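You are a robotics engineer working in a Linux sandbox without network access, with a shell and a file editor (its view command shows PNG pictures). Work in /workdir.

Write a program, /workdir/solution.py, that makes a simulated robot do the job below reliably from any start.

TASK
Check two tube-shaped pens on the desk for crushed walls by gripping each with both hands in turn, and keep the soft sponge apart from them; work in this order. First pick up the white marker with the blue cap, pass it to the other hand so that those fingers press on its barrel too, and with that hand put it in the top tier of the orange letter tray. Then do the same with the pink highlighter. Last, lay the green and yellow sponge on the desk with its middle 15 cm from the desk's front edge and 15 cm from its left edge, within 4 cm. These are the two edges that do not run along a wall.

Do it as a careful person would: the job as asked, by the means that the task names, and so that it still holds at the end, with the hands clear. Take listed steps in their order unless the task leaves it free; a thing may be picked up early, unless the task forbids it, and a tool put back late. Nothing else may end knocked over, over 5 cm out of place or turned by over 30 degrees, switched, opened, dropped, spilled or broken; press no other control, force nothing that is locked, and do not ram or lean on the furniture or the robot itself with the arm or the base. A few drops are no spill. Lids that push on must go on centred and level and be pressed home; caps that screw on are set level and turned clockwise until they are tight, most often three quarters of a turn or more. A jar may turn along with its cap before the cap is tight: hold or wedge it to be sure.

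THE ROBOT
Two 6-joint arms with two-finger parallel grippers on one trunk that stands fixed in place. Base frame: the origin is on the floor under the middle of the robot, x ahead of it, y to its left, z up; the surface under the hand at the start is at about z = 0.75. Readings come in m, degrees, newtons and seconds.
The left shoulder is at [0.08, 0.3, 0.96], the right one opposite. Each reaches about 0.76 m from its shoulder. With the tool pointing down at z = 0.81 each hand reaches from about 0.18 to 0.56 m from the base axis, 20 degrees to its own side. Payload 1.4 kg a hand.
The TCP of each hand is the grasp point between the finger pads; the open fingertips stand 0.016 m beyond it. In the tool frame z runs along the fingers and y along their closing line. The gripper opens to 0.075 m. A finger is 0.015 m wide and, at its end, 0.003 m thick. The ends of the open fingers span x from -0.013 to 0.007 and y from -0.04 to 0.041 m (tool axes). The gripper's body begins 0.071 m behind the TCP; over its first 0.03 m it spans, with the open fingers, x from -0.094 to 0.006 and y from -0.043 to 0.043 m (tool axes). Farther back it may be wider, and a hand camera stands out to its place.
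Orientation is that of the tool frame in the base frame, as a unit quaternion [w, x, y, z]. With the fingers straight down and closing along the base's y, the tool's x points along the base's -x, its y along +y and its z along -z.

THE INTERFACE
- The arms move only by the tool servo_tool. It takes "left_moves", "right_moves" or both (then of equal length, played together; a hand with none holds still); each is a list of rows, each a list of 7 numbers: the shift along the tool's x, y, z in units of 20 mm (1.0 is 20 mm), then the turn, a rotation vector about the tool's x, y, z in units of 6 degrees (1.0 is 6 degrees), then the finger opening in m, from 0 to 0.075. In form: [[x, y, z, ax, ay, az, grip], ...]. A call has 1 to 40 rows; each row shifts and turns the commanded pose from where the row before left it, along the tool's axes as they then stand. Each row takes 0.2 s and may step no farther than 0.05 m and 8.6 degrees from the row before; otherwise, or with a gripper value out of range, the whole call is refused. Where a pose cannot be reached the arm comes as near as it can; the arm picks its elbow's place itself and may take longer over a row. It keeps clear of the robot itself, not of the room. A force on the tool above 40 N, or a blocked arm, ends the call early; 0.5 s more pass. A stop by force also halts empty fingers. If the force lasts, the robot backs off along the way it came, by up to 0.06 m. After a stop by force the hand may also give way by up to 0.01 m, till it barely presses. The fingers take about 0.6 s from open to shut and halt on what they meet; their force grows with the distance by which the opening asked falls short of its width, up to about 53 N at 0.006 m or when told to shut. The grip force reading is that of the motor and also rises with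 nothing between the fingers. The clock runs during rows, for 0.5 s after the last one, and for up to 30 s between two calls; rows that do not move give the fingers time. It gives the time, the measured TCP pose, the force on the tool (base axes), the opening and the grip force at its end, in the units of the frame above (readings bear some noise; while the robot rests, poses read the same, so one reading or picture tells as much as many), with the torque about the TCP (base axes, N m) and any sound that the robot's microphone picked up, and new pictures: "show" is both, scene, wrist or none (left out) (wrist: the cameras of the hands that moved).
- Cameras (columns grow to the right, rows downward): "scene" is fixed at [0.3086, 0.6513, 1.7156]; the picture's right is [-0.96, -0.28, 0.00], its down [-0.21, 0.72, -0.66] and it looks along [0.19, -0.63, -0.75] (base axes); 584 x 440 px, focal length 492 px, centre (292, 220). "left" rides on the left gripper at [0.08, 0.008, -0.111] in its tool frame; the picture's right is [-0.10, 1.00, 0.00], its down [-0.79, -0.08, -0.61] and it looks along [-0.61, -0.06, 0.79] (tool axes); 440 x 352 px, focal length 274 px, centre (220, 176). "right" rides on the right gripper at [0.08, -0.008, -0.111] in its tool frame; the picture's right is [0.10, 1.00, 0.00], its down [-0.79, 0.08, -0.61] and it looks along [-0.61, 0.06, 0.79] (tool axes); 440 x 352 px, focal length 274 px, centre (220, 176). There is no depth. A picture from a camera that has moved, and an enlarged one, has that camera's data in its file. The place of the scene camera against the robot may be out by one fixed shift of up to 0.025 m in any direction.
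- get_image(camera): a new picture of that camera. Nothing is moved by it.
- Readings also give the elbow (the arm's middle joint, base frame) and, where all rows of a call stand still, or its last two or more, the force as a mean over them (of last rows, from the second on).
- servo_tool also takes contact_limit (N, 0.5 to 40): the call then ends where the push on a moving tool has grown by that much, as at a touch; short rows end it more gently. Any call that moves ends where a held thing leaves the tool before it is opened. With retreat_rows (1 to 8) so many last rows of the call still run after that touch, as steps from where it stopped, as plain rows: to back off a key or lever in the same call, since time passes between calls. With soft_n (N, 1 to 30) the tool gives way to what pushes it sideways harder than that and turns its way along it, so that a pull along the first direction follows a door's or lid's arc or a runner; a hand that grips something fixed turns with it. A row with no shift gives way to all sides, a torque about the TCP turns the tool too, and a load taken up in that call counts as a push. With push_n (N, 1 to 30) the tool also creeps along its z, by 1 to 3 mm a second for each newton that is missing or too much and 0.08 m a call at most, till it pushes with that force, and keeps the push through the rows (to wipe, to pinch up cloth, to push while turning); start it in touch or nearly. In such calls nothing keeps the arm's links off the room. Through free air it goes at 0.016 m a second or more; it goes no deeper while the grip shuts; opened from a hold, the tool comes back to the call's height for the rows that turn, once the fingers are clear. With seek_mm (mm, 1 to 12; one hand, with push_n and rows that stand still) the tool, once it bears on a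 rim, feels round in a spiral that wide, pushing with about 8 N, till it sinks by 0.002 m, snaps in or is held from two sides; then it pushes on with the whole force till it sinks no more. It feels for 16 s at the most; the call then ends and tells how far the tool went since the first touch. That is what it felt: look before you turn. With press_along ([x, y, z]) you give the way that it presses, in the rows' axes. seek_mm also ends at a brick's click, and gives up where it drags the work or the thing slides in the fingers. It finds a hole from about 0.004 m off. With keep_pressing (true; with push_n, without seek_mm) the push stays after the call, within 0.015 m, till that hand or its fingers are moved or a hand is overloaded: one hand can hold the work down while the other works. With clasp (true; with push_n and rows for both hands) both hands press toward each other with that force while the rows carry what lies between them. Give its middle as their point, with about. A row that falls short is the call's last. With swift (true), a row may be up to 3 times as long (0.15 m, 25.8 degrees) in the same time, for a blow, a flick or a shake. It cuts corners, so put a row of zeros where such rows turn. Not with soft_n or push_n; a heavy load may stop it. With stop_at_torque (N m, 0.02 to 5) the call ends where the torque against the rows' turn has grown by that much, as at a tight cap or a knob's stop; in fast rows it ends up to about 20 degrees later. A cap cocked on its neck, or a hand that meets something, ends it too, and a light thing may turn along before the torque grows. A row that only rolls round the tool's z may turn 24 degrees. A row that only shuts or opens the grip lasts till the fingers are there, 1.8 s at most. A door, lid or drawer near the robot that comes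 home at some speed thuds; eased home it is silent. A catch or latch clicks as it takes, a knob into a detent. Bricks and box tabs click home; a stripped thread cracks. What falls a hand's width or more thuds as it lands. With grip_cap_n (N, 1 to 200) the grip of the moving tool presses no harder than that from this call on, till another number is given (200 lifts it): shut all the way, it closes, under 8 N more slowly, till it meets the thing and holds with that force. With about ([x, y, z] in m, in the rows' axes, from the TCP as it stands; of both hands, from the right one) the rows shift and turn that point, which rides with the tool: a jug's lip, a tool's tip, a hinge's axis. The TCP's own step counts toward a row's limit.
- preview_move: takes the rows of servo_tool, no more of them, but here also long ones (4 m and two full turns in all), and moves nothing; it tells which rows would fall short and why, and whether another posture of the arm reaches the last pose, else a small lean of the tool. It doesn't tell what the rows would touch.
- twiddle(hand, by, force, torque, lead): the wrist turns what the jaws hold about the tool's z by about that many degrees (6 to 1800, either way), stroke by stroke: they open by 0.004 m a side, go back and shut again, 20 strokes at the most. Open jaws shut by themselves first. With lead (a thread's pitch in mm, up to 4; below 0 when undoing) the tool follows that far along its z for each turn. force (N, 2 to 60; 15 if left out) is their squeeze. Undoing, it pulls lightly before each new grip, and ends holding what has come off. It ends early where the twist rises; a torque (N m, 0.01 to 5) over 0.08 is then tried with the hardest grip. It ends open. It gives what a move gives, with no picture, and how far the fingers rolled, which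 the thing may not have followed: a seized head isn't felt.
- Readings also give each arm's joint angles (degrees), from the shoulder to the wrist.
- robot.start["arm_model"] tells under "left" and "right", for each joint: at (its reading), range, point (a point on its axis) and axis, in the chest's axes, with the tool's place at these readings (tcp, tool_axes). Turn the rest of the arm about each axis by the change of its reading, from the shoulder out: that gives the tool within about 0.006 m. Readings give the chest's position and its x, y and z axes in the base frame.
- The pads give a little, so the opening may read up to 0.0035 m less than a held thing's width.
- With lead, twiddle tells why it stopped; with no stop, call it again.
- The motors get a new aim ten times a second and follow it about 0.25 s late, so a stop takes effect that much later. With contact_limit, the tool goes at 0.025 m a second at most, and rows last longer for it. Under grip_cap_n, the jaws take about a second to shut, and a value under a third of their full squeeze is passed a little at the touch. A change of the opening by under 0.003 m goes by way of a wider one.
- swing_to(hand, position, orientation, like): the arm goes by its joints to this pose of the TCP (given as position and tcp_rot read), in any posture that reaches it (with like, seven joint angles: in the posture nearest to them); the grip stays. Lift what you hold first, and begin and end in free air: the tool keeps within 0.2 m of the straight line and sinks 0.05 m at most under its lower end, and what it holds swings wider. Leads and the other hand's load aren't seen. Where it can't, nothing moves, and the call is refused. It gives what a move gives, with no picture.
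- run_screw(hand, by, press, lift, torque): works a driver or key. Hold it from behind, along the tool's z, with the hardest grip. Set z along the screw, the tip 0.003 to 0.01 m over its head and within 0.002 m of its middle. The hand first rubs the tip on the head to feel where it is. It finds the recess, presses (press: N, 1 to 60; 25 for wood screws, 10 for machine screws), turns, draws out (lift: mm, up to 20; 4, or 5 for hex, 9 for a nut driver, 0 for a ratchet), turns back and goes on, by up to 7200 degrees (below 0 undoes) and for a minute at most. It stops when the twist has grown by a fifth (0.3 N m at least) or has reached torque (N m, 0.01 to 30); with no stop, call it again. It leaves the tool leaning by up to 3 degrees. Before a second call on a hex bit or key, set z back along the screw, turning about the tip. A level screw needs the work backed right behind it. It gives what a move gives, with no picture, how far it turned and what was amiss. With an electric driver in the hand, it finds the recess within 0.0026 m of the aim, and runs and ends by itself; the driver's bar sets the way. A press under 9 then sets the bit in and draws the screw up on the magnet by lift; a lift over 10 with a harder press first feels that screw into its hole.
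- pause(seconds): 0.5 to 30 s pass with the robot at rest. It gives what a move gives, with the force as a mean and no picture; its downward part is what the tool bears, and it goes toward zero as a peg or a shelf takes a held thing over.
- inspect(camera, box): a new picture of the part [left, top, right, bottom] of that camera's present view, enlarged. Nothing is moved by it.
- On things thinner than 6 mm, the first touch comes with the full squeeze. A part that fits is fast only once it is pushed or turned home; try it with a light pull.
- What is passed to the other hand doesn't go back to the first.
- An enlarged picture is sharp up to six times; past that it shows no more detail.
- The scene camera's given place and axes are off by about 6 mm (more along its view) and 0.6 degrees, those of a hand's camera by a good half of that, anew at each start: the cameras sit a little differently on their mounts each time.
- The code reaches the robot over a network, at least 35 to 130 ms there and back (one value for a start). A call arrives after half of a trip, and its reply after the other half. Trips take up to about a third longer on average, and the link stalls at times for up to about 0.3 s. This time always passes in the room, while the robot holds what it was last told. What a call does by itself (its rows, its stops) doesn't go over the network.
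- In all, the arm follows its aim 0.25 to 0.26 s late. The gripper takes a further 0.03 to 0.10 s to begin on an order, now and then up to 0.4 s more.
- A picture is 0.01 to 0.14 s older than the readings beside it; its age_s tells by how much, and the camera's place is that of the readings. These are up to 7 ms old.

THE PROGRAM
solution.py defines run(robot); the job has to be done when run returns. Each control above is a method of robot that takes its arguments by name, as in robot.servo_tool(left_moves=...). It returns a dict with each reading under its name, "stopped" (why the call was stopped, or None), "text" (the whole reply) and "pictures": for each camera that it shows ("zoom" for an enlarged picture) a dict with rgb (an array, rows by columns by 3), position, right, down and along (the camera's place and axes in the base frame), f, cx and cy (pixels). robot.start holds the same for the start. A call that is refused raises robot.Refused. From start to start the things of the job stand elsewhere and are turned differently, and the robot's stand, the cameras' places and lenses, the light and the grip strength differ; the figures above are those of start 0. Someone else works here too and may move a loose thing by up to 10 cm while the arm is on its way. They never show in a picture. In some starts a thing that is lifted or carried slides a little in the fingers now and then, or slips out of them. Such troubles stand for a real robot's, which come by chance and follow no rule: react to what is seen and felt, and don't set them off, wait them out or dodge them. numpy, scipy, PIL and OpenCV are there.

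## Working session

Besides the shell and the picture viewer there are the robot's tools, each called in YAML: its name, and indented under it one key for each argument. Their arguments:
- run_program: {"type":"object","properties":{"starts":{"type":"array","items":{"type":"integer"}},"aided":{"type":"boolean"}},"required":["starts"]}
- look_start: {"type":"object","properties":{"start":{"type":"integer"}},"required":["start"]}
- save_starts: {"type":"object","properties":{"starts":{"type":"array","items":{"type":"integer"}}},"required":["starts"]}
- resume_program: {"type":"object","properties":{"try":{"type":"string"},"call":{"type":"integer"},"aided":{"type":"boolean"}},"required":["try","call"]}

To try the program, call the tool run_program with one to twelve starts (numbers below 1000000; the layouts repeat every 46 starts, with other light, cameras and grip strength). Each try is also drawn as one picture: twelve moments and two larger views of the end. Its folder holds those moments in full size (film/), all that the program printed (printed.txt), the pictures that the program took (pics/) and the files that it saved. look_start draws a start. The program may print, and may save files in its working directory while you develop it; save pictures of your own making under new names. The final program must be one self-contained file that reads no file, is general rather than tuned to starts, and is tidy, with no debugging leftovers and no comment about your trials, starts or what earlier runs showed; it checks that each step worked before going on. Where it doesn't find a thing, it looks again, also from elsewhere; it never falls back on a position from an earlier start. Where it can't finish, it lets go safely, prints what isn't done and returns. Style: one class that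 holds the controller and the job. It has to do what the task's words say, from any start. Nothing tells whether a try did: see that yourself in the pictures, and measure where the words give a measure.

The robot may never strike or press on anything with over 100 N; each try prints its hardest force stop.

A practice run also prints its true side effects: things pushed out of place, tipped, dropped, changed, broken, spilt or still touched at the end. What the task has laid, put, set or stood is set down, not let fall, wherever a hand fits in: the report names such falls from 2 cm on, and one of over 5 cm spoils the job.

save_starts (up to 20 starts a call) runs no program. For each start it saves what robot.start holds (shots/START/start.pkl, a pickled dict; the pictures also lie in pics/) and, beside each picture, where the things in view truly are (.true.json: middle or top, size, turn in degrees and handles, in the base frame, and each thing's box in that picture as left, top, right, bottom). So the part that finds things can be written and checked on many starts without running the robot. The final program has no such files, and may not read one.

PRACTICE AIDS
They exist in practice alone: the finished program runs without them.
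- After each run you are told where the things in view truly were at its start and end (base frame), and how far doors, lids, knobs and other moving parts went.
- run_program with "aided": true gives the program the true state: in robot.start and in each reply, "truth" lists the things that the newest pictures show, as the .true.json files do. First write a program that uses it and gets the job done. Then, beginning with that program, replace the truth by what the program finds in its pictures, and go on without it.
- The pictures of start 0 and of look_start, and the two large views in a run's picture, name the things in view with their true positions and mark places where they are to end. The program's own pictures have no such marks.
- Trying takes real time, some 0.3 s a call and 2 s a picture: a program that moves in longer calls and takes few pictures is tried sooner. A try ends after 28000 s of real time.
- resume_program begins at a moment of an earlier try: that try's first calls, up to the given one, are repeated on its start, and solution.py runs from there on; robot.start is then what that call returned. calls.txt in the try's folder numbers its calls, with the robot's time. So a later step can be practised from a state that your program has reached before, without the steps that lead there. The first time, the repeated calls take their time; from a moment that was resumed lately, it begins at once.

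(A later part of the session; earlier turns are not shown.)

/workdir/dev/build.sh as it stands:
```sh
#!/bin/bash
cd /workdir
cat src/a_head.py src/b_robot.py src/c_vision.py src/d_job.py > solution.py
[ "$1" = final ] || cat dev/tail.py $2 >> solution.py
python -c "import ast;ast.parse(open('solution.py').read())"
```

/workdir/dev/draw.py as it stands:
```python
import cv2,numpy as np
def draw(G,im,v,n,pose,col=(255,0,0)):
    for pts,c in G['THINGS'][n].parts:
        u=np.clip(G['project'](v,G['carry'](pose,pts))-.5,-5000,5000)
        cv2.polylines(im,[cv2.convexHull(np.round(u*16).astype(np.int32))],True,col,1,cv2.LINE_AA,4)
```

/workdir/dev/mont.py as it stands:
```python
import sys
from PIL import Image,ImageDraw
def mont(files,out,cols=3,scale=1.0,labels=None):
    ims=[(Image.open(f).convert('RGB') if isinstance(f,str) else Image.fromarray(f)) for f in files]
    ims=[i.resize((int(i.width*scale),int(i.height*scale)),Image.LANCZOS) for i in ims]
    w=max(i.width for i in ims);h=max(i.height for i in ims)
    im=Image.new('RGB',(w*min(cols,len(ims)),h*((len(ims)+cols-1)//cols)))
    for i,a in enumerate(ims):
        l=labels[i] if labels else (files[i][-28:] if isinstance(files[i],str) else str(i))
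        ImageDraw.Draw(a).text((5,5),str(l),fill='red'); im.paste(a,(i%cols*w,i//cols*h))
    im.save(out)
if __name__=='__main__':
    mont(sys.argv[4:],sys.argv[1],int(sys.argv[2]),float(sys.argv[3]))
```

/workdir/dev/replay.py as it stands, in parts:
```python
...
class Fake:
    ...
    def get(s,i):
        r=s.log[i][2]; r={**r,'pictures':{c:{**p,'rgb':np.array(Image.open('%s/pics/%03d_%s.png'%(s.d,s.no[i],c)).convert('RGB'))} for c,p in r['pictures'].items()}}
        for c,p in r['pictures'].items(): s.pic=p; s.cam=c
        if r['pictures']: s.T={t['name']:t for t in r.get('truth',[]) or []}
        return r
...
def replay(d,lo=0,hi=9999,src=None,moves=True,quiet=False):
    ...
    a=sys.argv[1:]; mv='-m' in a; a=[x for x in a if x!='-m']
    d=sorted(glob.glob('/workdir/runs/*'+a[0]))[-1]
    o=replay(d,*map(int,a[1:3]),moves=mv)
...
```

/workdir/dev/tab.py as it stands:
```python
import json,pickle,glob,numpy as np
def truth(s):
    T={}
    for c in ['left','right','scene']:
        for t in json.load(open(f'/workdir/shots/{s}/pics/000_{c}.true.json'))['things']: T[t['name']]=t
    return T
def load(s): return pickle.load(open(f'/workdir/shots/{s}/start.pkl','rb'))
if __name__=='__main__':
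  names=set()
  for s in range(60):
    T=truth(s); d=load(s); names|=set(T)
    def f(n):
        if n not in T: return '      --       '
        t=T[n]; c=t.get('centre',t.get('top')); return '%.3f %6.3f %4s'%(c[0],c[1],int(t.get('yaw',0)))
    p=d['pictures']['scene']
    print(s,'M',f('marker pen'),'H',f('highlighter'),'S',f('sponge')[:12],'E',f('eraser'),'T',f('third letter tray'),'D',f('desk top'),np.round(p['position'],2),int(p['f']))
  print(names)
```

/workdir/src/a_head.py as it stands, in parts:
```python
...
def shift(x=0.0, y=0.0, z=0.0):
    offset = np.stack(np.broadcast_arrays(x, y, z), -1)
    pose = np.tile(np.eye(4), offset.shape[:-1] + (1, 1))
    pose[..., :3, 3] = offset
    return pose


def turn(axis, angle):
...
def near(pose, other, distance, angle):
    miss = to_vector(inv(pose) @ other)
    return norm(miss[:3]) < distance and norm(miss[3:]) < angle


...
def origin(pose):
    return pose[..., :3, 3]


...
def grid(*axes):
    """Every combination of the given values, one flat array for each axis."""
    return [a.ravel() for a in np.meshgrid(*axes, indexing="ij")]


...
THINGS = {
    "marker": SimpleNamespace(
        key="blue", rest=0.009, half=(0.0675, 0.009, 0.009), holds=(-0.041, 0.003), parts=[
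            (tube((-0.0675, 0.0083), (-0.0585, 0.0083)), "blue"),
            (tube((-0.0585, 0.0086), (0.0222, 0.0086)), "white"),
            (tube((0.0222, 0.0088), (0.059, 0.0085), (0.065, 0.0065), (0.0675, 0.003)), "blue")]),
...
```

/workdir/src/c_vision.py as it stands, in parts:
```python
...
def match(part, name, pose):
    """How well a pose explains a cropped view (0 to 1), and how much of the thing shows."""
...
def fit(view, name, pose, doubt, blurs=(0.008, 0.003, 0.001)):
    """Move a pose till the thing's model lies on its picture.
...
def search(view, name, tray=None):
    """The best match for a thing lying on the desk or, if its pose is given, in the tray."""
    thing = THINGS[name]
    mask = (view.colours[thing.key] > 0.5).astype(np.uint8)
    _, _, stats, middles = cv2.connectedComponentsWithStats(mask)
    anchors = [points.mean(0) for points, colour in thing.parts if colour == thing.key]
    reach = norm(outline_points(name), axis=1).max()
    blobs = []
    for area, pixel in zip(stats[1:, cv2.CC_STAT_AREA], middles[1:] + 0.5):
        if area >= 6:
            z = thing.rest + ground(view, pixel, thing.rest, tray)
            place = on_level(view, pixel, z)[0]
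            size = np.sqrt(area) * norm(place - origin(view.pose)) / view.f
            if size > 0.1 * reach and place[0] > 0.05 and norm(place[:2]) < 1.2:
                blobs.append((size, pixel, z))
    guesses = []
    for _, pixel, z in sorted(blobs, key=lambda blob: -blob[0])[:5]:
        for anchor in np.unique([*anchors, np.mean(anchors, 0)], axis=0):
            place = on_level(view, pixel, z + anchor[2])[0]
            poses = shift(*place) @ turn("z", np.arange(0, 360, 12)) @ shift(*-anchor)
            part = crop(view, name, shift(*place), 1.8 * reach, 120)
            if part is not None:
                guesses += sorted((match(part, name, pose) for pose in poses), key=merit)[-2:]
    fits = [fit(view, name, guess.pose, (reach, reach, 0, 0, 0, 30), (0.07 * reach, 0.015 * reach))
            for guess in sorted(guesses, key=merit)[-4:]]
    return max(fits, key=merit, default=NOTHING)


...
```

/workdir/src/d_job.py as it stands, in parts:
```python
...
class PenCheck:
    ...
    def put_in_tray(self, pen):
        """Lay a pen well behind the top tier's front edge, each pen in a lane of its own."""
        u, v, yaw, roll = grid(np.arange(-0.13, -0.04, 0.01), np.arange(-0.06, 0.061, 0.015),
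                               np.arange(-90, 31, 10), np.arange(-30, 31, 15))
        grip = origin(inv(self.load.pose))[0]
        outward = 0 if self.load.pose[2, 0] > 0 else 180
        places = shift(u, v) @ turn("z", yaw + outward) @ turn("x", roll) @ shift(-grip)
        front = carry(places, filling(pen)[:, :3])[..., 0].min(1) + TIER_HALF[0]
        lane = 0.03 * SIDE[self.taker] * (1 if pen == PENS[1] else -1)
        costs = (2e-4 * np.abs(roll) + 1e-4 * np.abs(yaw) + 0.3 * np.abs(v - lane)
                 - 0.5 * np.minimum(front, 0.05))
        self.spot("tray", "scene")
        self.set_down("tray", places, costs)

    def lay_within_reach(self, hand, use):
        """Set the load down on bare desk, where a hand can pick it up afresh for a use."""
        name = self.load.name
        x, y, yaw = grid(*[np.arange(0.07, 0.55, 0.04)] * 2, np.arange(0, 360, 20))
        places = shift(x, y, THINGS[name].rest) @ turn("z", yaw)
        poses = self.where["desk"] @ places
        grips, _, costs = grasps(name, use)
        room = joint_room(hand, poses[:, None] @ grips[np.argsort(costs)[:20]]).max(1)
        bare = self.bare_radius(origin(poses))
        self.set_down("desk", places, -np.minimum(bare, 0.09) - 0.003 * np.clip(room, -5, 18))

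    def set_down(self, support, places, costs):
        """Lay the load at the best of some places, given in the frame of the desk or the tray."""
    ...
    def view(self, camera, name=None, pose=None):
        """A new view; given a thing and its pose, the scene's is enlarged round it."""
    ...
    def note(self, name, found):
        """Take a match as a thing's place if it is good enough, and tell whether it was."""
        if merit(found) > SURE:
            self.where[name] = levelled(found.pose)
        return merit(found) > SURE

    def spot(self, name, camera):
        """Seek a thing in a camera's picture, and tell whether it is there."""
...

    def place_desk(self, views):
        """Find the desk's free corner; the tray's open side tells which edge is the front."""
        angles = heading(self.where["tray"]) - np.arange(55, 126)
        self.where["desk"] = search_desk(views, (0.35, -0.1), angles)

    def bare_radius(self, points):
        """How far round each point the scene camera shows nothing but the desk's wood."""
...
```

```bash
cd /workdir && python dev/replay.py 012_start0 14 100 -m 2>&1 | grep -v "stand_aside" | cut -c1-130 | sed -n '1,8p;22,48p;74,100p'
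```

```text
 14   fit right mark s0.88 v0.96 d [ 4 -1 -7  0 -1 -1] err [ 6  6 -7] 2
 15 settle.line r n10 [ 583 -300  768] lag [ 1 -2 21] F[4 0 7] w39.7/0  
 16   fit right mark s0.82 v0.84 d [ 4  2 -2  0 -2  0] err [ 7 11 -9] 2
 17 take.grip r n3 [ 591 -304  767] lag [10 -7 20] F[-3 -1  5] w15.6/52  
 18   fit right mark s0.75 v0.75 d [ 1 -1 -3  0  1  0] err [ 4  7 -4] 2
 19   track zoom mark s0.78 v0.72 d [-19 -29   0   0   0  -4] err [ 18 -25   0] -1
 20 settle.line r n7 [ 591 -301  819] lag [-3 -2 -8] F[-11   1  -2] w15.6/53  
 21   fit right mark s0.77 v0.76 d [ 2  0 -2  0 -1  0] err [ 6  8 -6] 2
 34 settle.line l n1 [ 368 -204  863] lag [-1 -2 10] F[ 0 -3  2] w50.0/0  
 35 settle.line l n1 [ 368 -204  860] lag [0 2 7] F[-1  1  4] w50.0/0  
 36 take.grip l n3 [ 369 -202  857] lag [1 4 5] F[0 1 2] w16.0/53  
 37 hand_over.grip r n3 [ 414 -211  850] lag [ 1 -1  2] F[ 0 -1  2] w39.7/0  
 38 hand_over.line r n6 [ 383 -253  872] lag [-2  2 -5] F[ 0  1 -3] w39.7/0  
 39 put_in_tray marker
 40   search scene tray s0.95 v0.99 at [777 120 933] 43 err [ 5 17  0] 0
 40 set_down tray
 41 set_down.travel l n28 [ 659   26 1042] lag [ 4 -3  1] F[-15   8  -5] w15.8/53  cpu 1.5
 42   track zoom mark s0.90 v0.67 d [ 6 16  0  0  0  5] err [ 4 18  8] 6
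 43   search scene tray s0.94 v0.96 at [771 105 933] 43 err [-1  3  0] 0
 44 settle.line l n10 [701   7 979] lag [ 3 -6  2] F[-11   5  -2] w15.8/52  
 45 settle.line l n5 [703   6 962] lag [ 9 -5  4] F[13 -7  3] w15.8/52  
 46 touch_down.line l n2 [704   5 960] lag [10 -5  9] F[ 9 -5  2] w15.8/52  
 47 set_down.grip l n3 [704   4 961] lag [11 -6 10] F[-1  0  1] w33.6/0  
 48 settle.line l n4 [706   2 981] lag [  2  -1 -13] F[-6  4  0] w33.6/0  
 49 set_down.line l n7 [ 654   14 1024] lag [  6   0 -16] F[14 -7  3] w33.6/0  
 52   search scene mark s0.68 v0.87 at [751   5 943] 2 err [ 5 -3  1] 0
 53   search zoom mark s0.80 v0.95 at [750   6 943] 1 err [ 4 -3  1] 0
 54   search scene high s0.88 v0.93 at [ 260 -373  758] 77 err [-8 -9  0] 0
 55   search zoom high s0.90 v0.98 at [ 260 -372  758] 76 err [-7 -8  0] 0
 55 pick highlighter right give
 56 pick.travel r n31 [ 262 -371  845] lag [1 0 3] F[ 1 -1  2] w74.7/0  
 57   fit right high s0.95 v0.98 d [ 9 -9 -4  0  1  3] err [ 3 -2 -3] 3
 57   search right high s0.90 v0.94 at [ 270 -366  758] 80 err [ 3 -3  0] 3
 58 settle.line r n5 [ 269 -364  790] lag [2 0 2] F[-1  0  2] w39.7/0  
 59   fit right high s0.95 v0.98 d [ 3  1 -2  0  0  0] err [ 3  1 -5] 3
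 84 put_in_tray highlighter
 85   search scene tray s0.94 v0.97 at [772 104 933] 43 err [1 1 0] 0
 85 set_down tray
 86 set_down.travel l n33 [ 645   48 1034] lag [ 1 -1 -7] F[-9  6 -4] w14.8/53  
 87   track zoom high s0.92 v0.67 d [-10   0   0   0   0   4] err [1 2 5] 3
 88   search scene tray s0.74 v0.85 at [709  62 933] -166 err [-63 -40   0] 149
 88 PRINT Trouble in passing the highlighter into the top tier: no way to set the highlighter down
 88 put_in_tray highlighter
 89   search scene tray s0.74 v0.85 at [709  62 933] -166 err [-62 -40   0] 149
 89 set_down tray
 89 PRINT Trouble in passing the highlighter into the top tier: no way to set the highlighter down
 89 lay_within_reach left put
 90 set_down desk
 90 PRINT Trouble in passing the highlighter into the top tier: no way to set the highlighter down
 90 lay_within_reach left put
 91 set_down desk
 91 PRINT Trouble in passing the highlighter into the top tier: no way to set the highlighter down
 91 lay_within_reach left put
 92 set_down desk
 92 PRINT Trouble in passing the highlighter into the top tier: no way to set the highlighter down
 92 lay_within_reach left put
 93 set_down desk
 93 PRINT Trouble in passing the highlighter into the top tier: no way to set the highlighter down
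 93 lay_within_reach left put
 94 set_down desk
 94 PRINT Trouble in passing the highlighter into the top tier: no way to set the highlighter down
 94 lay_within_reach left put
```

```bash
cd /workdir && python - <<'E'
s=open('src/c_vision.py').read()
s=s.replace('''    fits = [fit(view, name, guess.pose, (reach, reach, 0, 0, 0, 30), (0.07 * reach, 0.015 * reach))
            for guess in sorted(guesses, key=merit)[-4:]]
''','''    starts = []
    for guess in sorted(guesses, key=merit, reverse=True):
        if len(starts) < 6 and not any(near(guess.pose, s, 0.3 * reach, 30) for s in starts):
            starts.append(guess.pose)
    fits = [fit(view, name, start, (reach, reach, 0, 0, 0, 30), (0.07 * reach, 0.015 * reach))
            for start in starts]
''').replace('''guesses += sorted((match(part, name, pose) for pose in poses), key=merit)[-2:]''','''guesses += [match(part, name, pose) for pose in poses]''')
open('src/c_vision.py','w').write(s)
s=open('src/d_job.py').read()
s=s.replace('self.spot("tray", "scene")','self.check_tray()')
s=s.replace('''    def place_desk(self, views):''','''    def check_tray(self):
        """See whether the tray still stands where it did, and follow it if not."""
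        self.note("tray", fit(self.view("scene"), "tray", self.where["tray"],
                              (0.1, 0.1, 0, 0, 0, 15), (0.03, 0.015, 0.005)))

    def place_desk(self, views):''')
s=s.replace('''        x, y, yaw = grid(*[np.arange(0.07, 0.55, 0.04)] * 2, np.arange(0, 360, 20))
        places = shift(x, y, THINGS[name].rest) @ turn("z", yaw)
''','''        x, y, yaw, tilt = grid(*[np.arange(0.07, 0.5, 0.04)] * 2, np.arange(0, 360, 20), [0, 25])
        places = shift(x, y, THINGS[name].rest) @ turn("z", yaw)
''').replace('''        bare = self.bare_radius(origin(poses))
        self.set_down("desk", places, -np.minimum(bare, 0.09) - 0.003 * np.clip(room, -5, 18))
''','''        bare = np.minimum(self.bare_radius(origin(poses)), 0.09)
        self.set_down("desk", places @ turn("y", tilt),
                      0.01 * tilt - bare - 0.003 * np.clip(room, -5, 18))
''')
open('src/d_job.py','w').write(s)
E
cat dev/t3.py; dev/build.sh dev; python dev/replay.py 012_start24 0 200 2>&1 | grep -v "fit right\|search scene" | cut -c1-130
```

```text
import sys,time,pickle; sys.path.insert(0,'/workdir/dev')
from tab import truth,load
from mont import mont
exec(open('src/a_head.py').read()+open('src/b_robot.py').read()+open('src/c_vision.py').read())
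from draw import *
NM={'marker':'marker pen','highlighter':'highlighter','sponge':'sponge','tray':'third letter tray'}
out=[];S=[int(a) for a in sys.argv[1:]] or range(60)
for s in S:
    d=load(s); T=truth(s); p=d['pictures']['scene']; v=make_view(p,camera_pose(p),colour_cast(p['rgb'])); line='%2d'%s; im=p['rgb'].copy(); t0=time.time()
    for h in SIDE:
        c,r=arm_spheres(h,read_pose(d,h),.075); hide(v,c,r+.03)
    im[v.clear<.5]//=2
    F={};ref=None
    for n in ['tray','marker','highlighter','sponge']:
        f=search(v,n,F['tray'].pose if F else None)
        if f.pose is None: line+=' %s none'%n[0]; continue
        F[n]=f;t=T[NM[n]]; e=(origin(f.pose)-t.get('centre',t.get('top')))[:2]*1e3
        if 'corners' in t:
            c=np.array(t['corners'])[:,:2]; k=max([c[1]-c[0],c[2]-c[1]],key=norm); ey=(heading(f.pose)-np.degrees(np.arctan2(k[1],k[0]))+90)%180-90
        else: ey=(heading(f.pose)-t['yaw']-90*(n=='tray')+180)%360-180
        if ref is None: ref=e
        else: e=e-ref
        if norm(e)>(20 if n!='tray' else 35) or abs(ey)>(8 if n!='tray' else 2) or merit(f)<.6: line+=' | %s %4d %4d %4d %.2f %.2f'%(n[0],*e,ey,f.score,f.shown)
        draw(globals(),im,v,n,f.pose)
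    f=search_desk([v],np.mean([origin(F[n].pose) for n in F if n!='tray'],0))
    line+=' | desk %.2f %.2f %.0f'%(*(origin(f)[:2]-ref/1e3),heading(f))
    if 'desk top' in T:
        t=T['desk top']; D=shift(*t['top'])@turn('z',t['yaw']-.4)@shift(-1.207/2,-.981/2); line+=' e %d %d'%tuple(1e3*(origin(inv(D)@shift(*-ref/1e3)@f@shift(.15,.15))[:2]-.15))
    print(line,flush=True); out.append(im)
mont(out[:9],'v/a.png',3,labels=list(S))
  8   search zoom mark s0.76 v0.93 at [454 198 759] 85 err [-14   0   0] 0
  8 pick marker right move
 11   search right mark s0.95 v0.96 at [459  77 759] 85 err [  -9 -121    0] 0
 13   search right mark s0.84 v0.90 at [467 195 759] 86 err [ 0 -3  0] 0
 15   search right mark s0.78 v0.95 at [467 198 759] 86 err [-1  0  0] 0
 22   track zoom mark s0.04 v0.41 d [-3 15  0  0  0 -4] err [-15   2   0] -2
 24 lay_within_reach right give
 25 set_down desk
 36   search zoom mark s0.85 v0.89 at [480 -14 759] 3 err [-14   4  -9] 5
 36 pick marker right give
 39   search right mark s0.56 v0.91 at [495 -20 759] 0 err [ 1 -3 -9] 1
 43   search right mark s0.62 v0.56 at [374 -26 759] 7 err [-120   -9   -9] 9
 46   track zoom mark s0.00 v0.00
 48 hand_over marker
 53   track left mark s0.88 v0.68 d [-2 -8 34  0 -3 -1] err [-12 -13   8] -7
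 56   track left mark s0.90 v0.83 d [-1  8  5  0  0  0] err [-11 -11  17] -7
 58   track left mark s0.92 v0.87 d [-1 -1  2  0  1  1] err [-13 -11  18] -6
 64 put_in_tray marker
 65 set_down tray
 68   track zoom mark s0.05 v0.35 d [-1 12  0  0  0 -7] err [-13   6   7] -4
 78   search zoom mark s0.82 v0.94 at [409 605 942] 78 err [-12   7   0] 0
 80   search zoom high s0.92 v0.99 at [294  76 758] -31 err [-16   0   0] 0
 80 pick highlighter right give
 83   search right high s0.94 v0.97 at [309  72 758] -30 err [-1 -4  0] 1
 90   track zoom high s0.92 v0.06 d [-14  -9   0   0   0   1] err [-16  -3  -1] 1
 92 hand_over highlighter
 97   track left high s0.84 v0.86 d [ 4  5 15  0  3  0] err [ 2 -8  4] 2
100   track left high s0.43 v0.77 d [-1 -2  2  0 -3 10] err [-1 -8  4] 4
102   track left high s0.57 v0.80 d [ 2  5  2  0 -8 10] err [ 4 -7 10] 0
109 put_in_tray highlighter
110 set_down tray
113   track zoom high s0.69 v0.32 d [-11  12   0   0   0  -6] err [-14   0   3] -6
123   search zoom high s0.92 v0.97 at [325 583 942] 88 err [-15   8   0] -1
123 measure_desk
130 lay_sponge
132   search zoom spon s0.93 v1.00 at [344 237 766] 95 err [-15   2   0]
132 pick sponge left move
134   fit left spon s0.99 v0.98 d [  2 -15   9   0  -2   5] err [1 5 9]
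134   search left spon s0.93 v1.00 at [360 237 766] 98 err [1 2 0]
136   fit left spon s0.99 v0.99 d [-1  2 -1  0 -3  0] err [-1  4  7]
138   fit left spon s0.98 v0.99 d [ 0  2 -2  0 -3  0] err [-3  3  5]
140   fit left spon s0.97 v0.91 d [-5  0 -2  0  0  0] err [-3  2  3]
141   track zoom spon s0.05 v0.00 d [ 4 16  0  0  0  0] err [-20   3   0]
143   fit left spon s0.97 v0.93 d [-1  0 -2  0  1  0] err [-3  1  3]
143 set_down desk 0.0
145   fit left spon s0.96 v0.93 d [ 0  0 -1  0  0  0] err [-3 -4  4]
153 lay_sponge
155   search zoom spon s0.91 v1.00 at [377  30 766] 38 err [-15  -1   0]
155 PRINT All done.
```

```bash
cd /workdir && python dev/replay.py 012_start24 8 47 -m 2>&1 | grep -v "search scene" | cut -c1-130; ls runs/012_start24/pics | grep png | sed -n 8,26p | tr '\n' ' '; python dev/mont.py v/c.png 4 1 v/fits/011.png v/fits/013.png v/fits/022.png v/fits/039.png v/fits/043.png v/fits/046.png v/fits/068.png v/fits/141.png
```

```text
  8   search zoom mark s0.76 v0.93 at [454 198 759] 85 err [-14   0   0] 0
  8 pick marker right move
  9 pick.travel r n40 [513  49 892] lag [ 63 -96  49] F[-6 -4  0] w75.0/0  
 10 pick.travel r n5 [449 144 849] lag [-1 -1  6] F[-1 -1  1] w75.0/0  
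 11   fit right mark s0.90 v0.97 d [  5 -13  -3   0  -1   1] err [ 0  3 -3] 0
 11   search right mark s0.95 v0.96 at [459  77 759] 85 err [  -9 -121    0] 0
 12 pick.travel r n6 [455  70 836] lag [-4  0 -8] F[-2  0 -2] w75.0/0  
 13   fit right mark s0.00 v0.18 d [ 20  -1 -12   0   1   1] err [  -7 -101  -12] 0
 13   search right mark s0.84 v0.90 at [467 195 759] 86 err [ 0 -3  0] 0
 14 pick.travel r n8 [467 159 848] lag [ 2 -3  6] F[-6 -5  1] w75.0/0  
 15   fit right mark s0.85 v0.96 d [ 5  1 -2  0 -3  0] err [-1  2 -2] 0
 15   search right mark s0.78 v0.95 at [467 198 759] 86 err [-1  0  0] 0
 16 settle.line r n5 [464 166 791] lag [ 3 -1  8] F[1 1 1] w39.9/0  
 17   fit right mark s0.91 v0.93 d [4 0 1 0 0 0] err [-1  6 -2] 0
 18 settle.line r n7 [469 174 768] lag [ 4  0 11] F[0 0 2] w39.9/0  
 19   fit right mark s0.91 v0.91 d [-1  3 -4  0  4  2] err [-3  4 -5] 3
 20 take.grip r n3 [467 174 766] lag [2 1 9] F[-5 -6  2] w15.5/50  
 21   fit right mark s0.90 v0.89 d [-5  0 -1  0  1  0] err [ 0  4 -2] 1
 22   track zoom mark s0.04 v0.41 d [-3 15  0  0  0 -4] err [-15   2   0] -2
 23 settle.line r n6 [465 172 811] lag [ -3  -5 -17] F[-1 -1 -3] w15.5/51  
 24   fit right mark s0.90 v0.91 d [ 3  0 -1  0  0  0] err [ 1  6 -1] 1
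 24 lay_within_reach right give
 25 set_down desk
 26 set_down.travel r n35 [465 -20 821] lag [1 1 3] F[1 1 3] w15.5/50  
 27   fit right mark s0.92 v0.93 d [-1  0 -1  0  1  0] err [ 5  2 -7] 0
 28 settle.line r n4 [462 -22 794] lag [1 1 4] F[0 0 3] w15.5/51  
 29 settle.line r n8 [467 -21 771] lag [ 5  5 11] F[1 1 4] w15.5/50  
 30 touch_down.line r n2 [471 -18 770] lag [ 9  8 17] F[ 0 -1  4] w15.5/50  
 31 set_down.grip r n3 [470 -20 767] lag [ 7  6 14] F[-1 -1  2] w33.6/0  
 32 settle.line r n6 [470 -20 806] lag [ -2  -3 -10] F[ 0 -1 -3] w33.6/0  
 33 set_down.line r n1 [464 -24 811] lag [-1 -3 -7] F[ 1  0 -2] w33.6/0  
 34 stand_aside.travel r n40 [ 145 -530 1085] lag [ 2 -2  4] F[1 0 1] w33.6/0  
 36   search zoom mark s0.85 v0.89 at [480 -14 759] 3 err [-14   4  -9] 5
 36 pick marker right give
 37 pick.travel r n40 [479 -14 847] lag [0 0 3] F[ 0 -1  0] w74.8/0  
 38 pick.travel r n1 [479 -13 846] lag [0 1 3] F[-4 -5  0] w74.8/0  
 39   fit right mark s0.86 v0.97 d [ 17  -7   3   0 -11  -4] err [ 3 -3 -6] 0
 39   search right mark s0.56 v0.91 at [495 -20 759] 0 err [ 1 -3 -9] 1
 40 settle.line r n5 [498 -20 800] lag [-2  1  4] F[-1  0  1] w39.9/0  
 41   fit right mark s0.85 v0.97 d [  2   0   0   0 -10   0] err [ 5 -3 -6] 0
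 42 settle.line r n10 [497 -21 767] lag [ 2  2 10] F[4 3 3] w39.9/0  
 43   fit right mark s0.71 v0.81 d [ 3  1 -3  0 -9  0] err [ 8 -2 -9] 0
 43   search right mark s0.62 v0.56 at [374 -26 759] 7 err [-120   -9   -9] 9
 44 take.grip r n3 [496 -26 767] lag [ 1 -2  9] F[-4 -3  2] w15.8/50  
 45   fit right mark s0.80 v0.85 d [  6   0   1   0 -13  -2] err [ 8  0 -9] 0
 46   track zoom mark s0.00 v0.00
 47 settle.line r n6 [494 -26 814] lag [ -4  -4 -13] F[ 0  0 -3] w15.8/51  
014_right.png 016_right.png 019_right.png 021_right.png 023_right.png 026_right.png 027_zoom.png 029_right.png 030_scene.png 033_right.png 043_scene.png 044_zoom.png 048_right.png 050_right.png 053_right.png 055_right.png 056_zoom.png 058_right.png 062_right.png Traceback (most recent call last):
  File "/workdir/dev/mont.py", line 13, in <module>
    mont(sys.argv[4:],sys.argv[1],int(sys.argv[2]),float(sys.argv[3]))
    ~~~~^^^^^^^^^^^^^^^^^^^^^^^^^^^^^^^^^^^^^^^^^^^^^^^^^^^^^^^^^^^^^^
  File "/workdir/dev/mont.py", line 4, in mont
    ims=[(Image.open(f).convert('RGB') if isinstance(f,str) else Image.fromarray(f)) for f in files]
          ~~~~~~~~~~^^^
    fp = builtins.open(filename, "rb")
FileNotFoundError: [Errno 2] No such file or directory: 'v/fits/068.png'
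```

View /workdir/v/c.png

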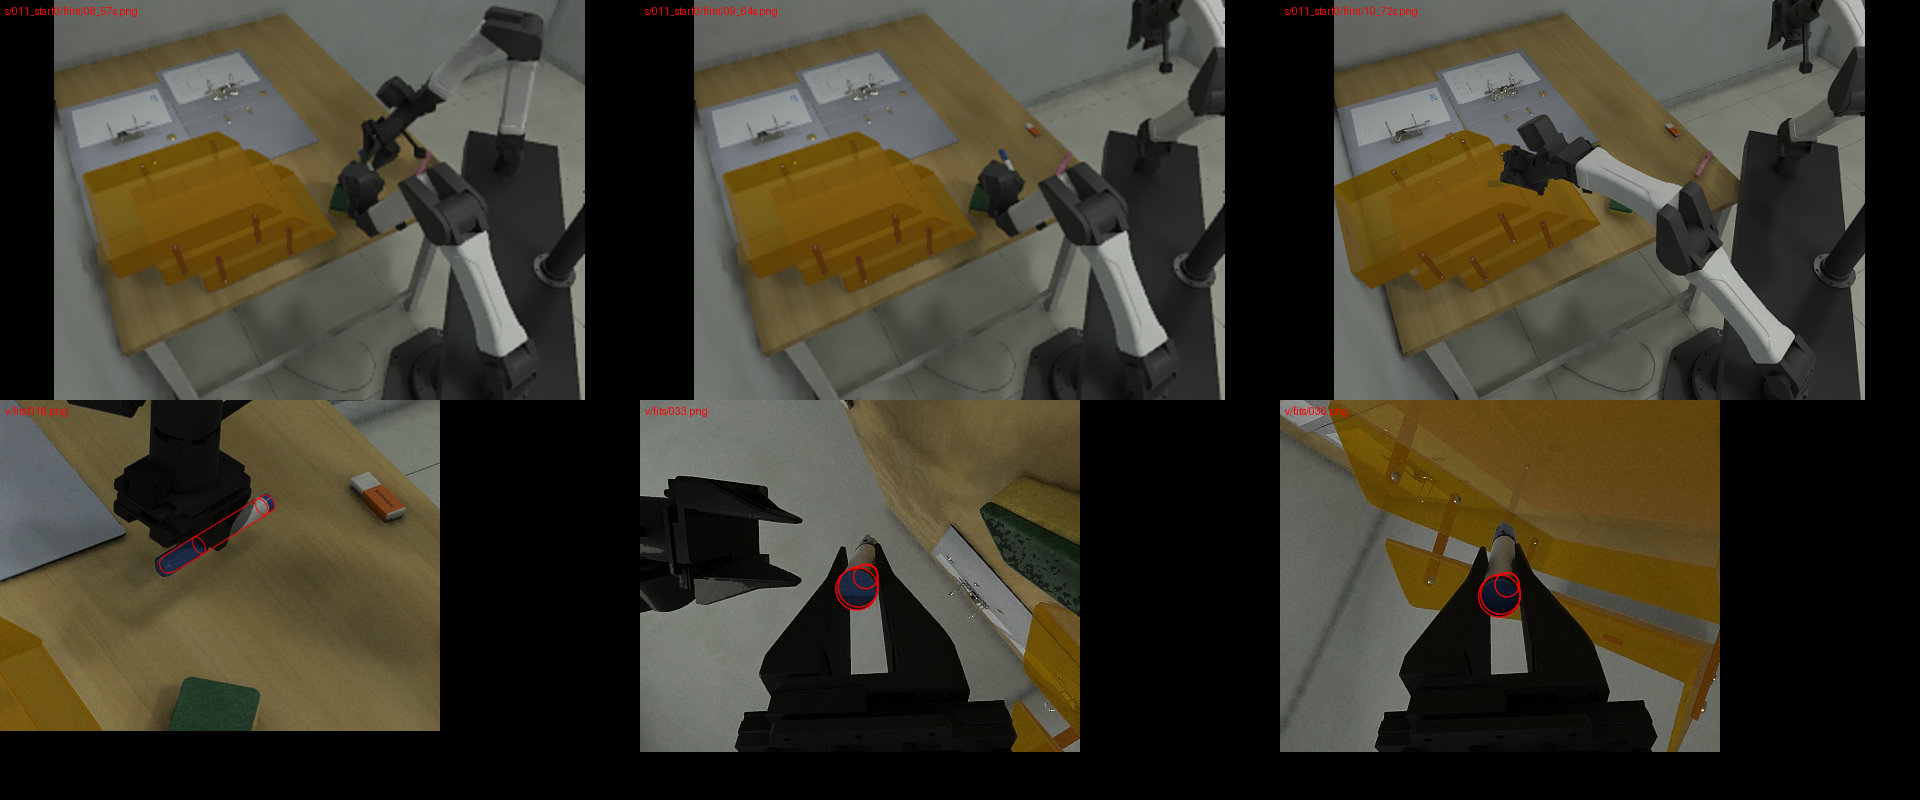

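```bash
cd /workdir && python dev/mont.py v/c.png 3 1 v/fits/011.png v/fits/043.png runs/012_start24/pics/030_scene.png
```

```text
(no output)
```

View /workdir/v/c.png

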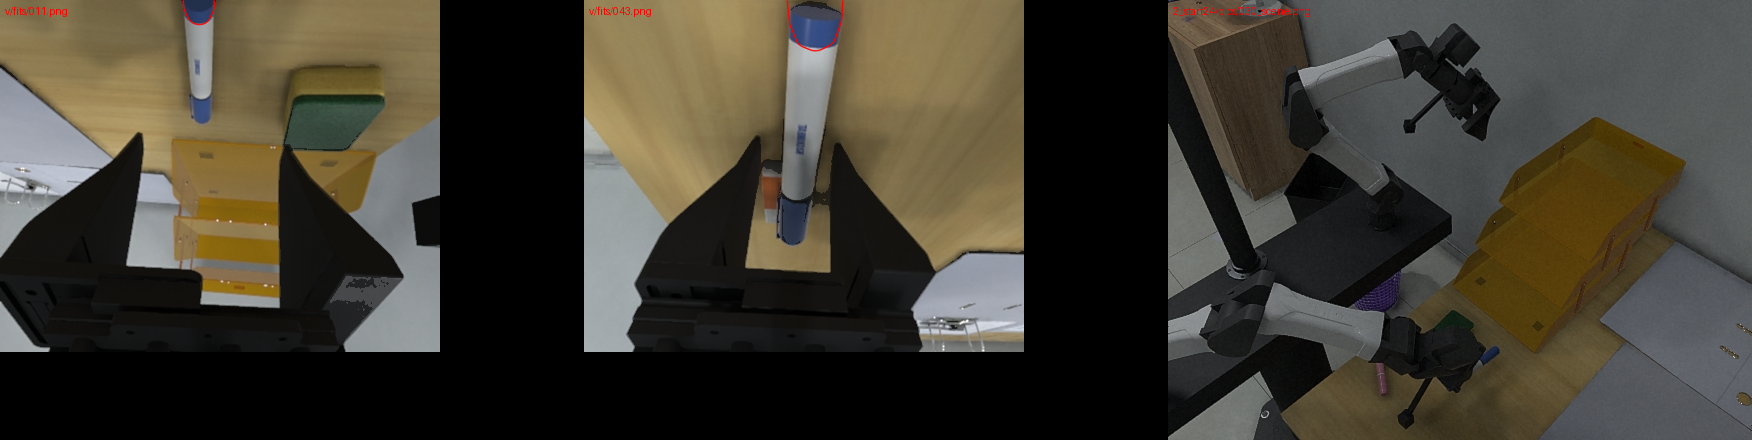

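```bash
cd /workdir && cat > dev/t12.py <<'E'
import sys,glob; sys.path.insert(0,'/workdir/dev')
from replay import *
from tab import truth
d=sorted(glob.glob('/workdir/runs/*'+sys.argv[1]))[-1]
o=replay(d,quiet=True); G=o['G']; job=o['job']
np.set_printoptions(precision=3)
print(job.where['desk'][:2,3],G['heading'](job.where['desk']))
for i,l in enumerate(o['R'].log):
    for t in l[2].get('truth',[]) or []:
        if t['name']=='desk top': D=G['shift'](*t['top'])@G['turn']('z',t['yaw']-.4)@G['shift'](-1.207/2,-.981/2); print(i,D[:2,3],t)
print([(e[0],e[1]) for e in o['ev'] if e[1]=='measure_desk'],{k:v for k,v in o['R'].no.items() if 122<k<132})
for s in range(46):
    T=truth(s)
    if 'desk top' in T:
        t=T['desk top']; D=G['shift'](*t['top'])@G['turn']('z',t['yaw']-.4)@G['shift'](-1.207/2,-.981/2); print(s,(np.linalg.inv(D)@np.r_[T['third letter tray']['top'],1])[:2],t['size'],end='; ')
E
python dev/t12.py 012_start24 | cut -c1-900
```

```text
[ 0.246 -0.128] 1.685932847320217
27 [ 0.242 -0.12 ] {'name': 'desk top', 'top': [0.849, 0.366, 0.75], 'size': [1.207, 0.981], 'yaw': 0.0}
28 [ 0.242 -0.12 ] {'name': 'desk top', 'top': [0.849, 0.366, 0.75], 'size': [1.207, 0.981], 'yaw': 0.0}
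29 [ 0.242 -0.12 ] {'name': 'desk top', 'top': [0.849, 0.366, 0.75], 'size': [1.207, 0.981], 'yaw': 0.0}
30 [ 0.242 -0.12 ] {'name': 'desk top', 'top': [0.849, 0.366, 0.75], 'size': [1.207, 0.981], 'yaw': 0.0}
31 [ 0.242 -0.12 ] {'name': 'desk top', 'top': [0.849, 0.366, 0.75], 'size': [1.207, 0.981], 'yaw': 0.0}
32 [ 0.242 -0.12 ] {'name': 'desk top', 'top': [0.849, 0.366, 0.75], 'size': [1.207, 0.981], 'yaw': 0.0}
33 [ 0.242 -0.12 ] {'name': 'desk top', 'top': [0.849, 0.366, 0.75], 'size': [1.207, 0.981], 'yaw': 0.0}
34 [ 0.242 -0.12 ] {'name': 'desk top', 'top': [0.849, 0.366, 0.75], 'size': [1.207, 0.981], 'yaw': 0.0}
35 [ 0.242 -0.12 ] {'name': 'desk top', 'top': [0.849, 0.366, 0.75], 'size': [1.207, 0.981], 'yaw': 0.0}
36 [ 0.242 -0.12 ] {'name': 'desk top', 'top': [0.849, 0.366, 0.75], 'size': [1.207, 0.981], 'yaw': 0.0}
37 [ 0.242 -0.12 ] {'name': 'desk top', 'top': [0.849, 0.366, 0.75], 'size': [1.207, 0.981], 'yaw': 0.0}
38 [ 0.242 -0.12 ] {'name': 'desk top', 'top': [0.849, 0.366, 0.75], 'size': [1.207, 0.981], 'yaw': 0.0}
41 [ 0.242 -0.12 ] {'name': 'desk top', 'top': [0.849, 0.366, 0.75], 'size': [1.207, 0.981], 'yaw': 0.0}
42 [ 0.242 -0.12 ] {'name': 'desk top', 'top': [0.849, 0.366, 0.75], 'size': [1.207, 0.981], 'yaw': 0.0}
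48 [ 0.242 -0.12 ] {'name': 'desk top', 'top': [0.849, 0.366, 0.75], 'size': [1.207, 0.981], 'yaw': 0.0}
49 [ 0.242 -0.12 ] {'name': 'desk top', 'top': [0.849, 0.366, 0.75], 'size': [1.207, 0.981], 'yaw': 0.0}
50 [ 0.242 -0.12 ] {'name': 'desk top', 'top': [0.849, 0.366, 0.75], 'size': [1.207, 0.981], 'yaw': 0.0}
94 [ 0.242 -0.12 ] {'name': 'desk top', 'top': [0.849, 0.366, 0.75], 'size': [1.207, 0.981], 'yaw': 0.0}
95 [ 0.242 -0.12 ] {'name': 'desk top', 'top': [0.849, 0.366, 0.75], 'size': [1.207, 0.981], 'yaw': 0.0}
96 [ 0.242 -0.12 ] {'name': 'desk top', 'top': [0.849, 0.366, 0.75], 'size': [1.207, 0.981], 'yaw': 0.0}
97 [ 0.242 -0.12 ] {'name': 'desk top', 'top': [0.849, 0.366, 0.75], 'size': [1.207, 0.981], 'yaw': 0.0}
98 [ 0.242 -0.12 ] {'name': 'desk top', 'top': [0.849, 0.366, 0.75], 'size': [1.207, 0.981], 'yaw': 0.0}
99 [ 0.242 -0.12 ] {'name': 'desk top', 'top': [0.849, 0.366, 0.75], 'size': [1.207, 0.981], 'yaw': 0.0}
100 [ 0.242 -0.12 ] {'name': 'desk top', 'top': [0.849, 0.366, 0.75], 'size': [1.207, 0.981], 'yaw': 0.0}
101 [ 0.242 -0.12 ] {'name': 'desk top', 'top': [0.849, 0.366, 0.75], 'size': [1.207, 0.981], 'yaw': 0.0}
102 [ 0.242 -0.12 ] {'name': 'desk top', 'top': [0.849, 0.366, 0.75], 'size': [1.207, 0.981], 'yaw': 0.0}
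103 [ 0.242 -0.12 ] {'name': 'desk top', 'top': [0.849, 0.366, 0.75], 'size': [1.207, 0.981], 'yaw': 0.0}
104 [ 0.242 -0.12 ] {'name': 'desk top', 'top': [0.849, 0.366, 0.75], 'size': [1.207, 0.981], 'yaw': 0.0}
105 [ 0.242 -0.12 ] {'name': 'desk top', 'top': [0.849, 0.366, 0.75], 'size': [1.207, 0.981], 'yaw': 0.0}
106 [ 0.242 -0.12 ] {'name': 'desk top', 'top': [0.849, 0.366, 0.75], 'size': [1.207, 0.981], 'yaw': 0.0}
107 [ 0.242 -0.12 ] {'name': 'desk top', 'top': [0.849, 0.366, 0.75], 'size': [1.207, 0.981], 'yaw': 0.0}
108 [ 0.242 -0.12 ] {'name': 'desk top', 'top': [0.849, 0.366, 0.75], 'size': [1.207, 0.981], 'yaw': 0.0}
109 [ 0.242 -0.12 ] {'name': 'desk top', 'top': [0.849, 0.366, 0.75], 'size': [1.207, 0.981], 'yaw': 0.0}
110 [ 0.242 -0.12 ] {'name': 'desk top', 'top': [0.849, 0.366, 0.75], 'size': [1.207, 0.981], 'yaw': 0.0}
111 [ 0.242 -0.12 ] {'name': 'desk top', 'top': [0.849, 0.366, 0.75], 'size': [1.207, 0.981], 'yaw': 0.0}
112 [ 0.242 -0.12 ] {'name': 'desk top', 'top': [0.849, 0.366, 0.75], 'size': [1.207, 0.981], 'yaw': 0.0}
113 [ 0.242 -0.12 ] {'name': 'desk top', 'top': [0.849, 0.366, 0.75], 'size': [1.207, 0.981], 'yaw': 0.0}
114 [ 0.242 -0.12 ] {'name': 'desk top', 'top': [0.849, 0.366, 0.75], 'size': [1.207, 0.981], 'yaw': 0.0}
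115 [ 0.242 -0.12 ] {'name': 'desk top', 'top': [0.849, 0.366, 0.75], 'size': [1.207, 0.981], 'yaw': 0.0}
116 [ 0.242 -0.12 ] {'name': 'desk top', 'top': [0.849, 0.366, 0.75], 'size': [1.207, 0.981], 'yaw': 0.0}
117 [ 0.242 -0.12 ] {'name': 'desk top', 'top': [0.849, 0.366, 0.75], 'size': [1.207, 0.981], 'yaw': 0.0}
118 [ 0.242 -0.12 ] {'name': 'desk top', 'top': [0.849, 0.366, 0.75], 'size': [1.207, 0.981], 'yaw': 0.0}
119 [ 0.242 -0.12 ] {'name': 'desk top', 'top': [0.849, 0.366, 0.75], 'size': [1.207, 0.981], 'yaw': 0.0}
120 [ 0.242 -0.12 ] {'name': 'desk top', 'top': [0.849, 0.366, 0.75], 'size': [1.207, 0.981], 'yaw': 0.0}
121 [ 0.242 -0.12 ] {'name': 'desk top', 'top': [0.849, 0.366, 0.75], 'size': [1.207, 0.981], 'yaw': 0.0}
122 [ 0.242 -0.12 ] {'name': 'desk top', 'top': [0.849, 0.366, 0.75], 'size': [1.207, 0.981], 'yaw': 0.0}
123 [ 0.242 -0.12 ] {'name': 'desk top', 'top': [0.849, 0.366, 0.75], 'size': [1.207, 0.981], 'yaw': 0.0}
124 [ 0.242 -0.12 ] {'name': 'desk top', 'top': [0.849, 0.366, 0.75], 'size': [1.207, 0.981], 'yaw': 0.0}
125 [ 0.242 -0.12 ] {'name': 'desk top', 'top': [0.849, 0.366, 0.75], 'size': [1.207, 0.981], 'yaw': 0.0}
[(123, 'measure_desk')] {123: 147, 124: 148, 126: 150, 128: 152, 131: 156}
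0 [0.176 0.741] [1.207, 0.981]; 3 [0.175 0.744] [1.207, 0.981]; 4 [0.176 0.727] [1.207, 0.981]; 5 [0.175 0.729] [1.207, 0.981]; 9 [0.143 0.789] [1.207, 0.981]; 11 [0.176 0.711] [1.207, 0.981]; 12 [0.176 0.712] [1.207, 0.981]; 13 [0.145 0.789] [1.207, 0.981]; 14 [0.13  0.788] [1.207, 0.981]; 18 [0.176 0.738] [1.207, 0.981]; 19 [0.175 0.727] [1.207, 0.981]; 20 [0.175 0.741] [1.207, 0.981]; 21 [0.176 0.742] [1.207, 0.981]; 22 [0.176 0.756] [1.207, 0.981]; 26 [0.176 0.725] [1.207, 0.981]; 27 [0.128 0.789] [1.207, 0.981]; 29 [0.176 0.725] [1.207, 0.981]; 33 [0.128 0.789] [1.207, 0.981]; 36 [0.175 0.751] [1.207, 0.981]; 37 [0.148 0.789] [1.207, 0.981]; 40 [0.176 0.749] [1.207, 0.981]; 43 [0.141 0.789] [1.207, 0.981]; 45 [0.136 0.788] [1.207, 0.981]; 
```

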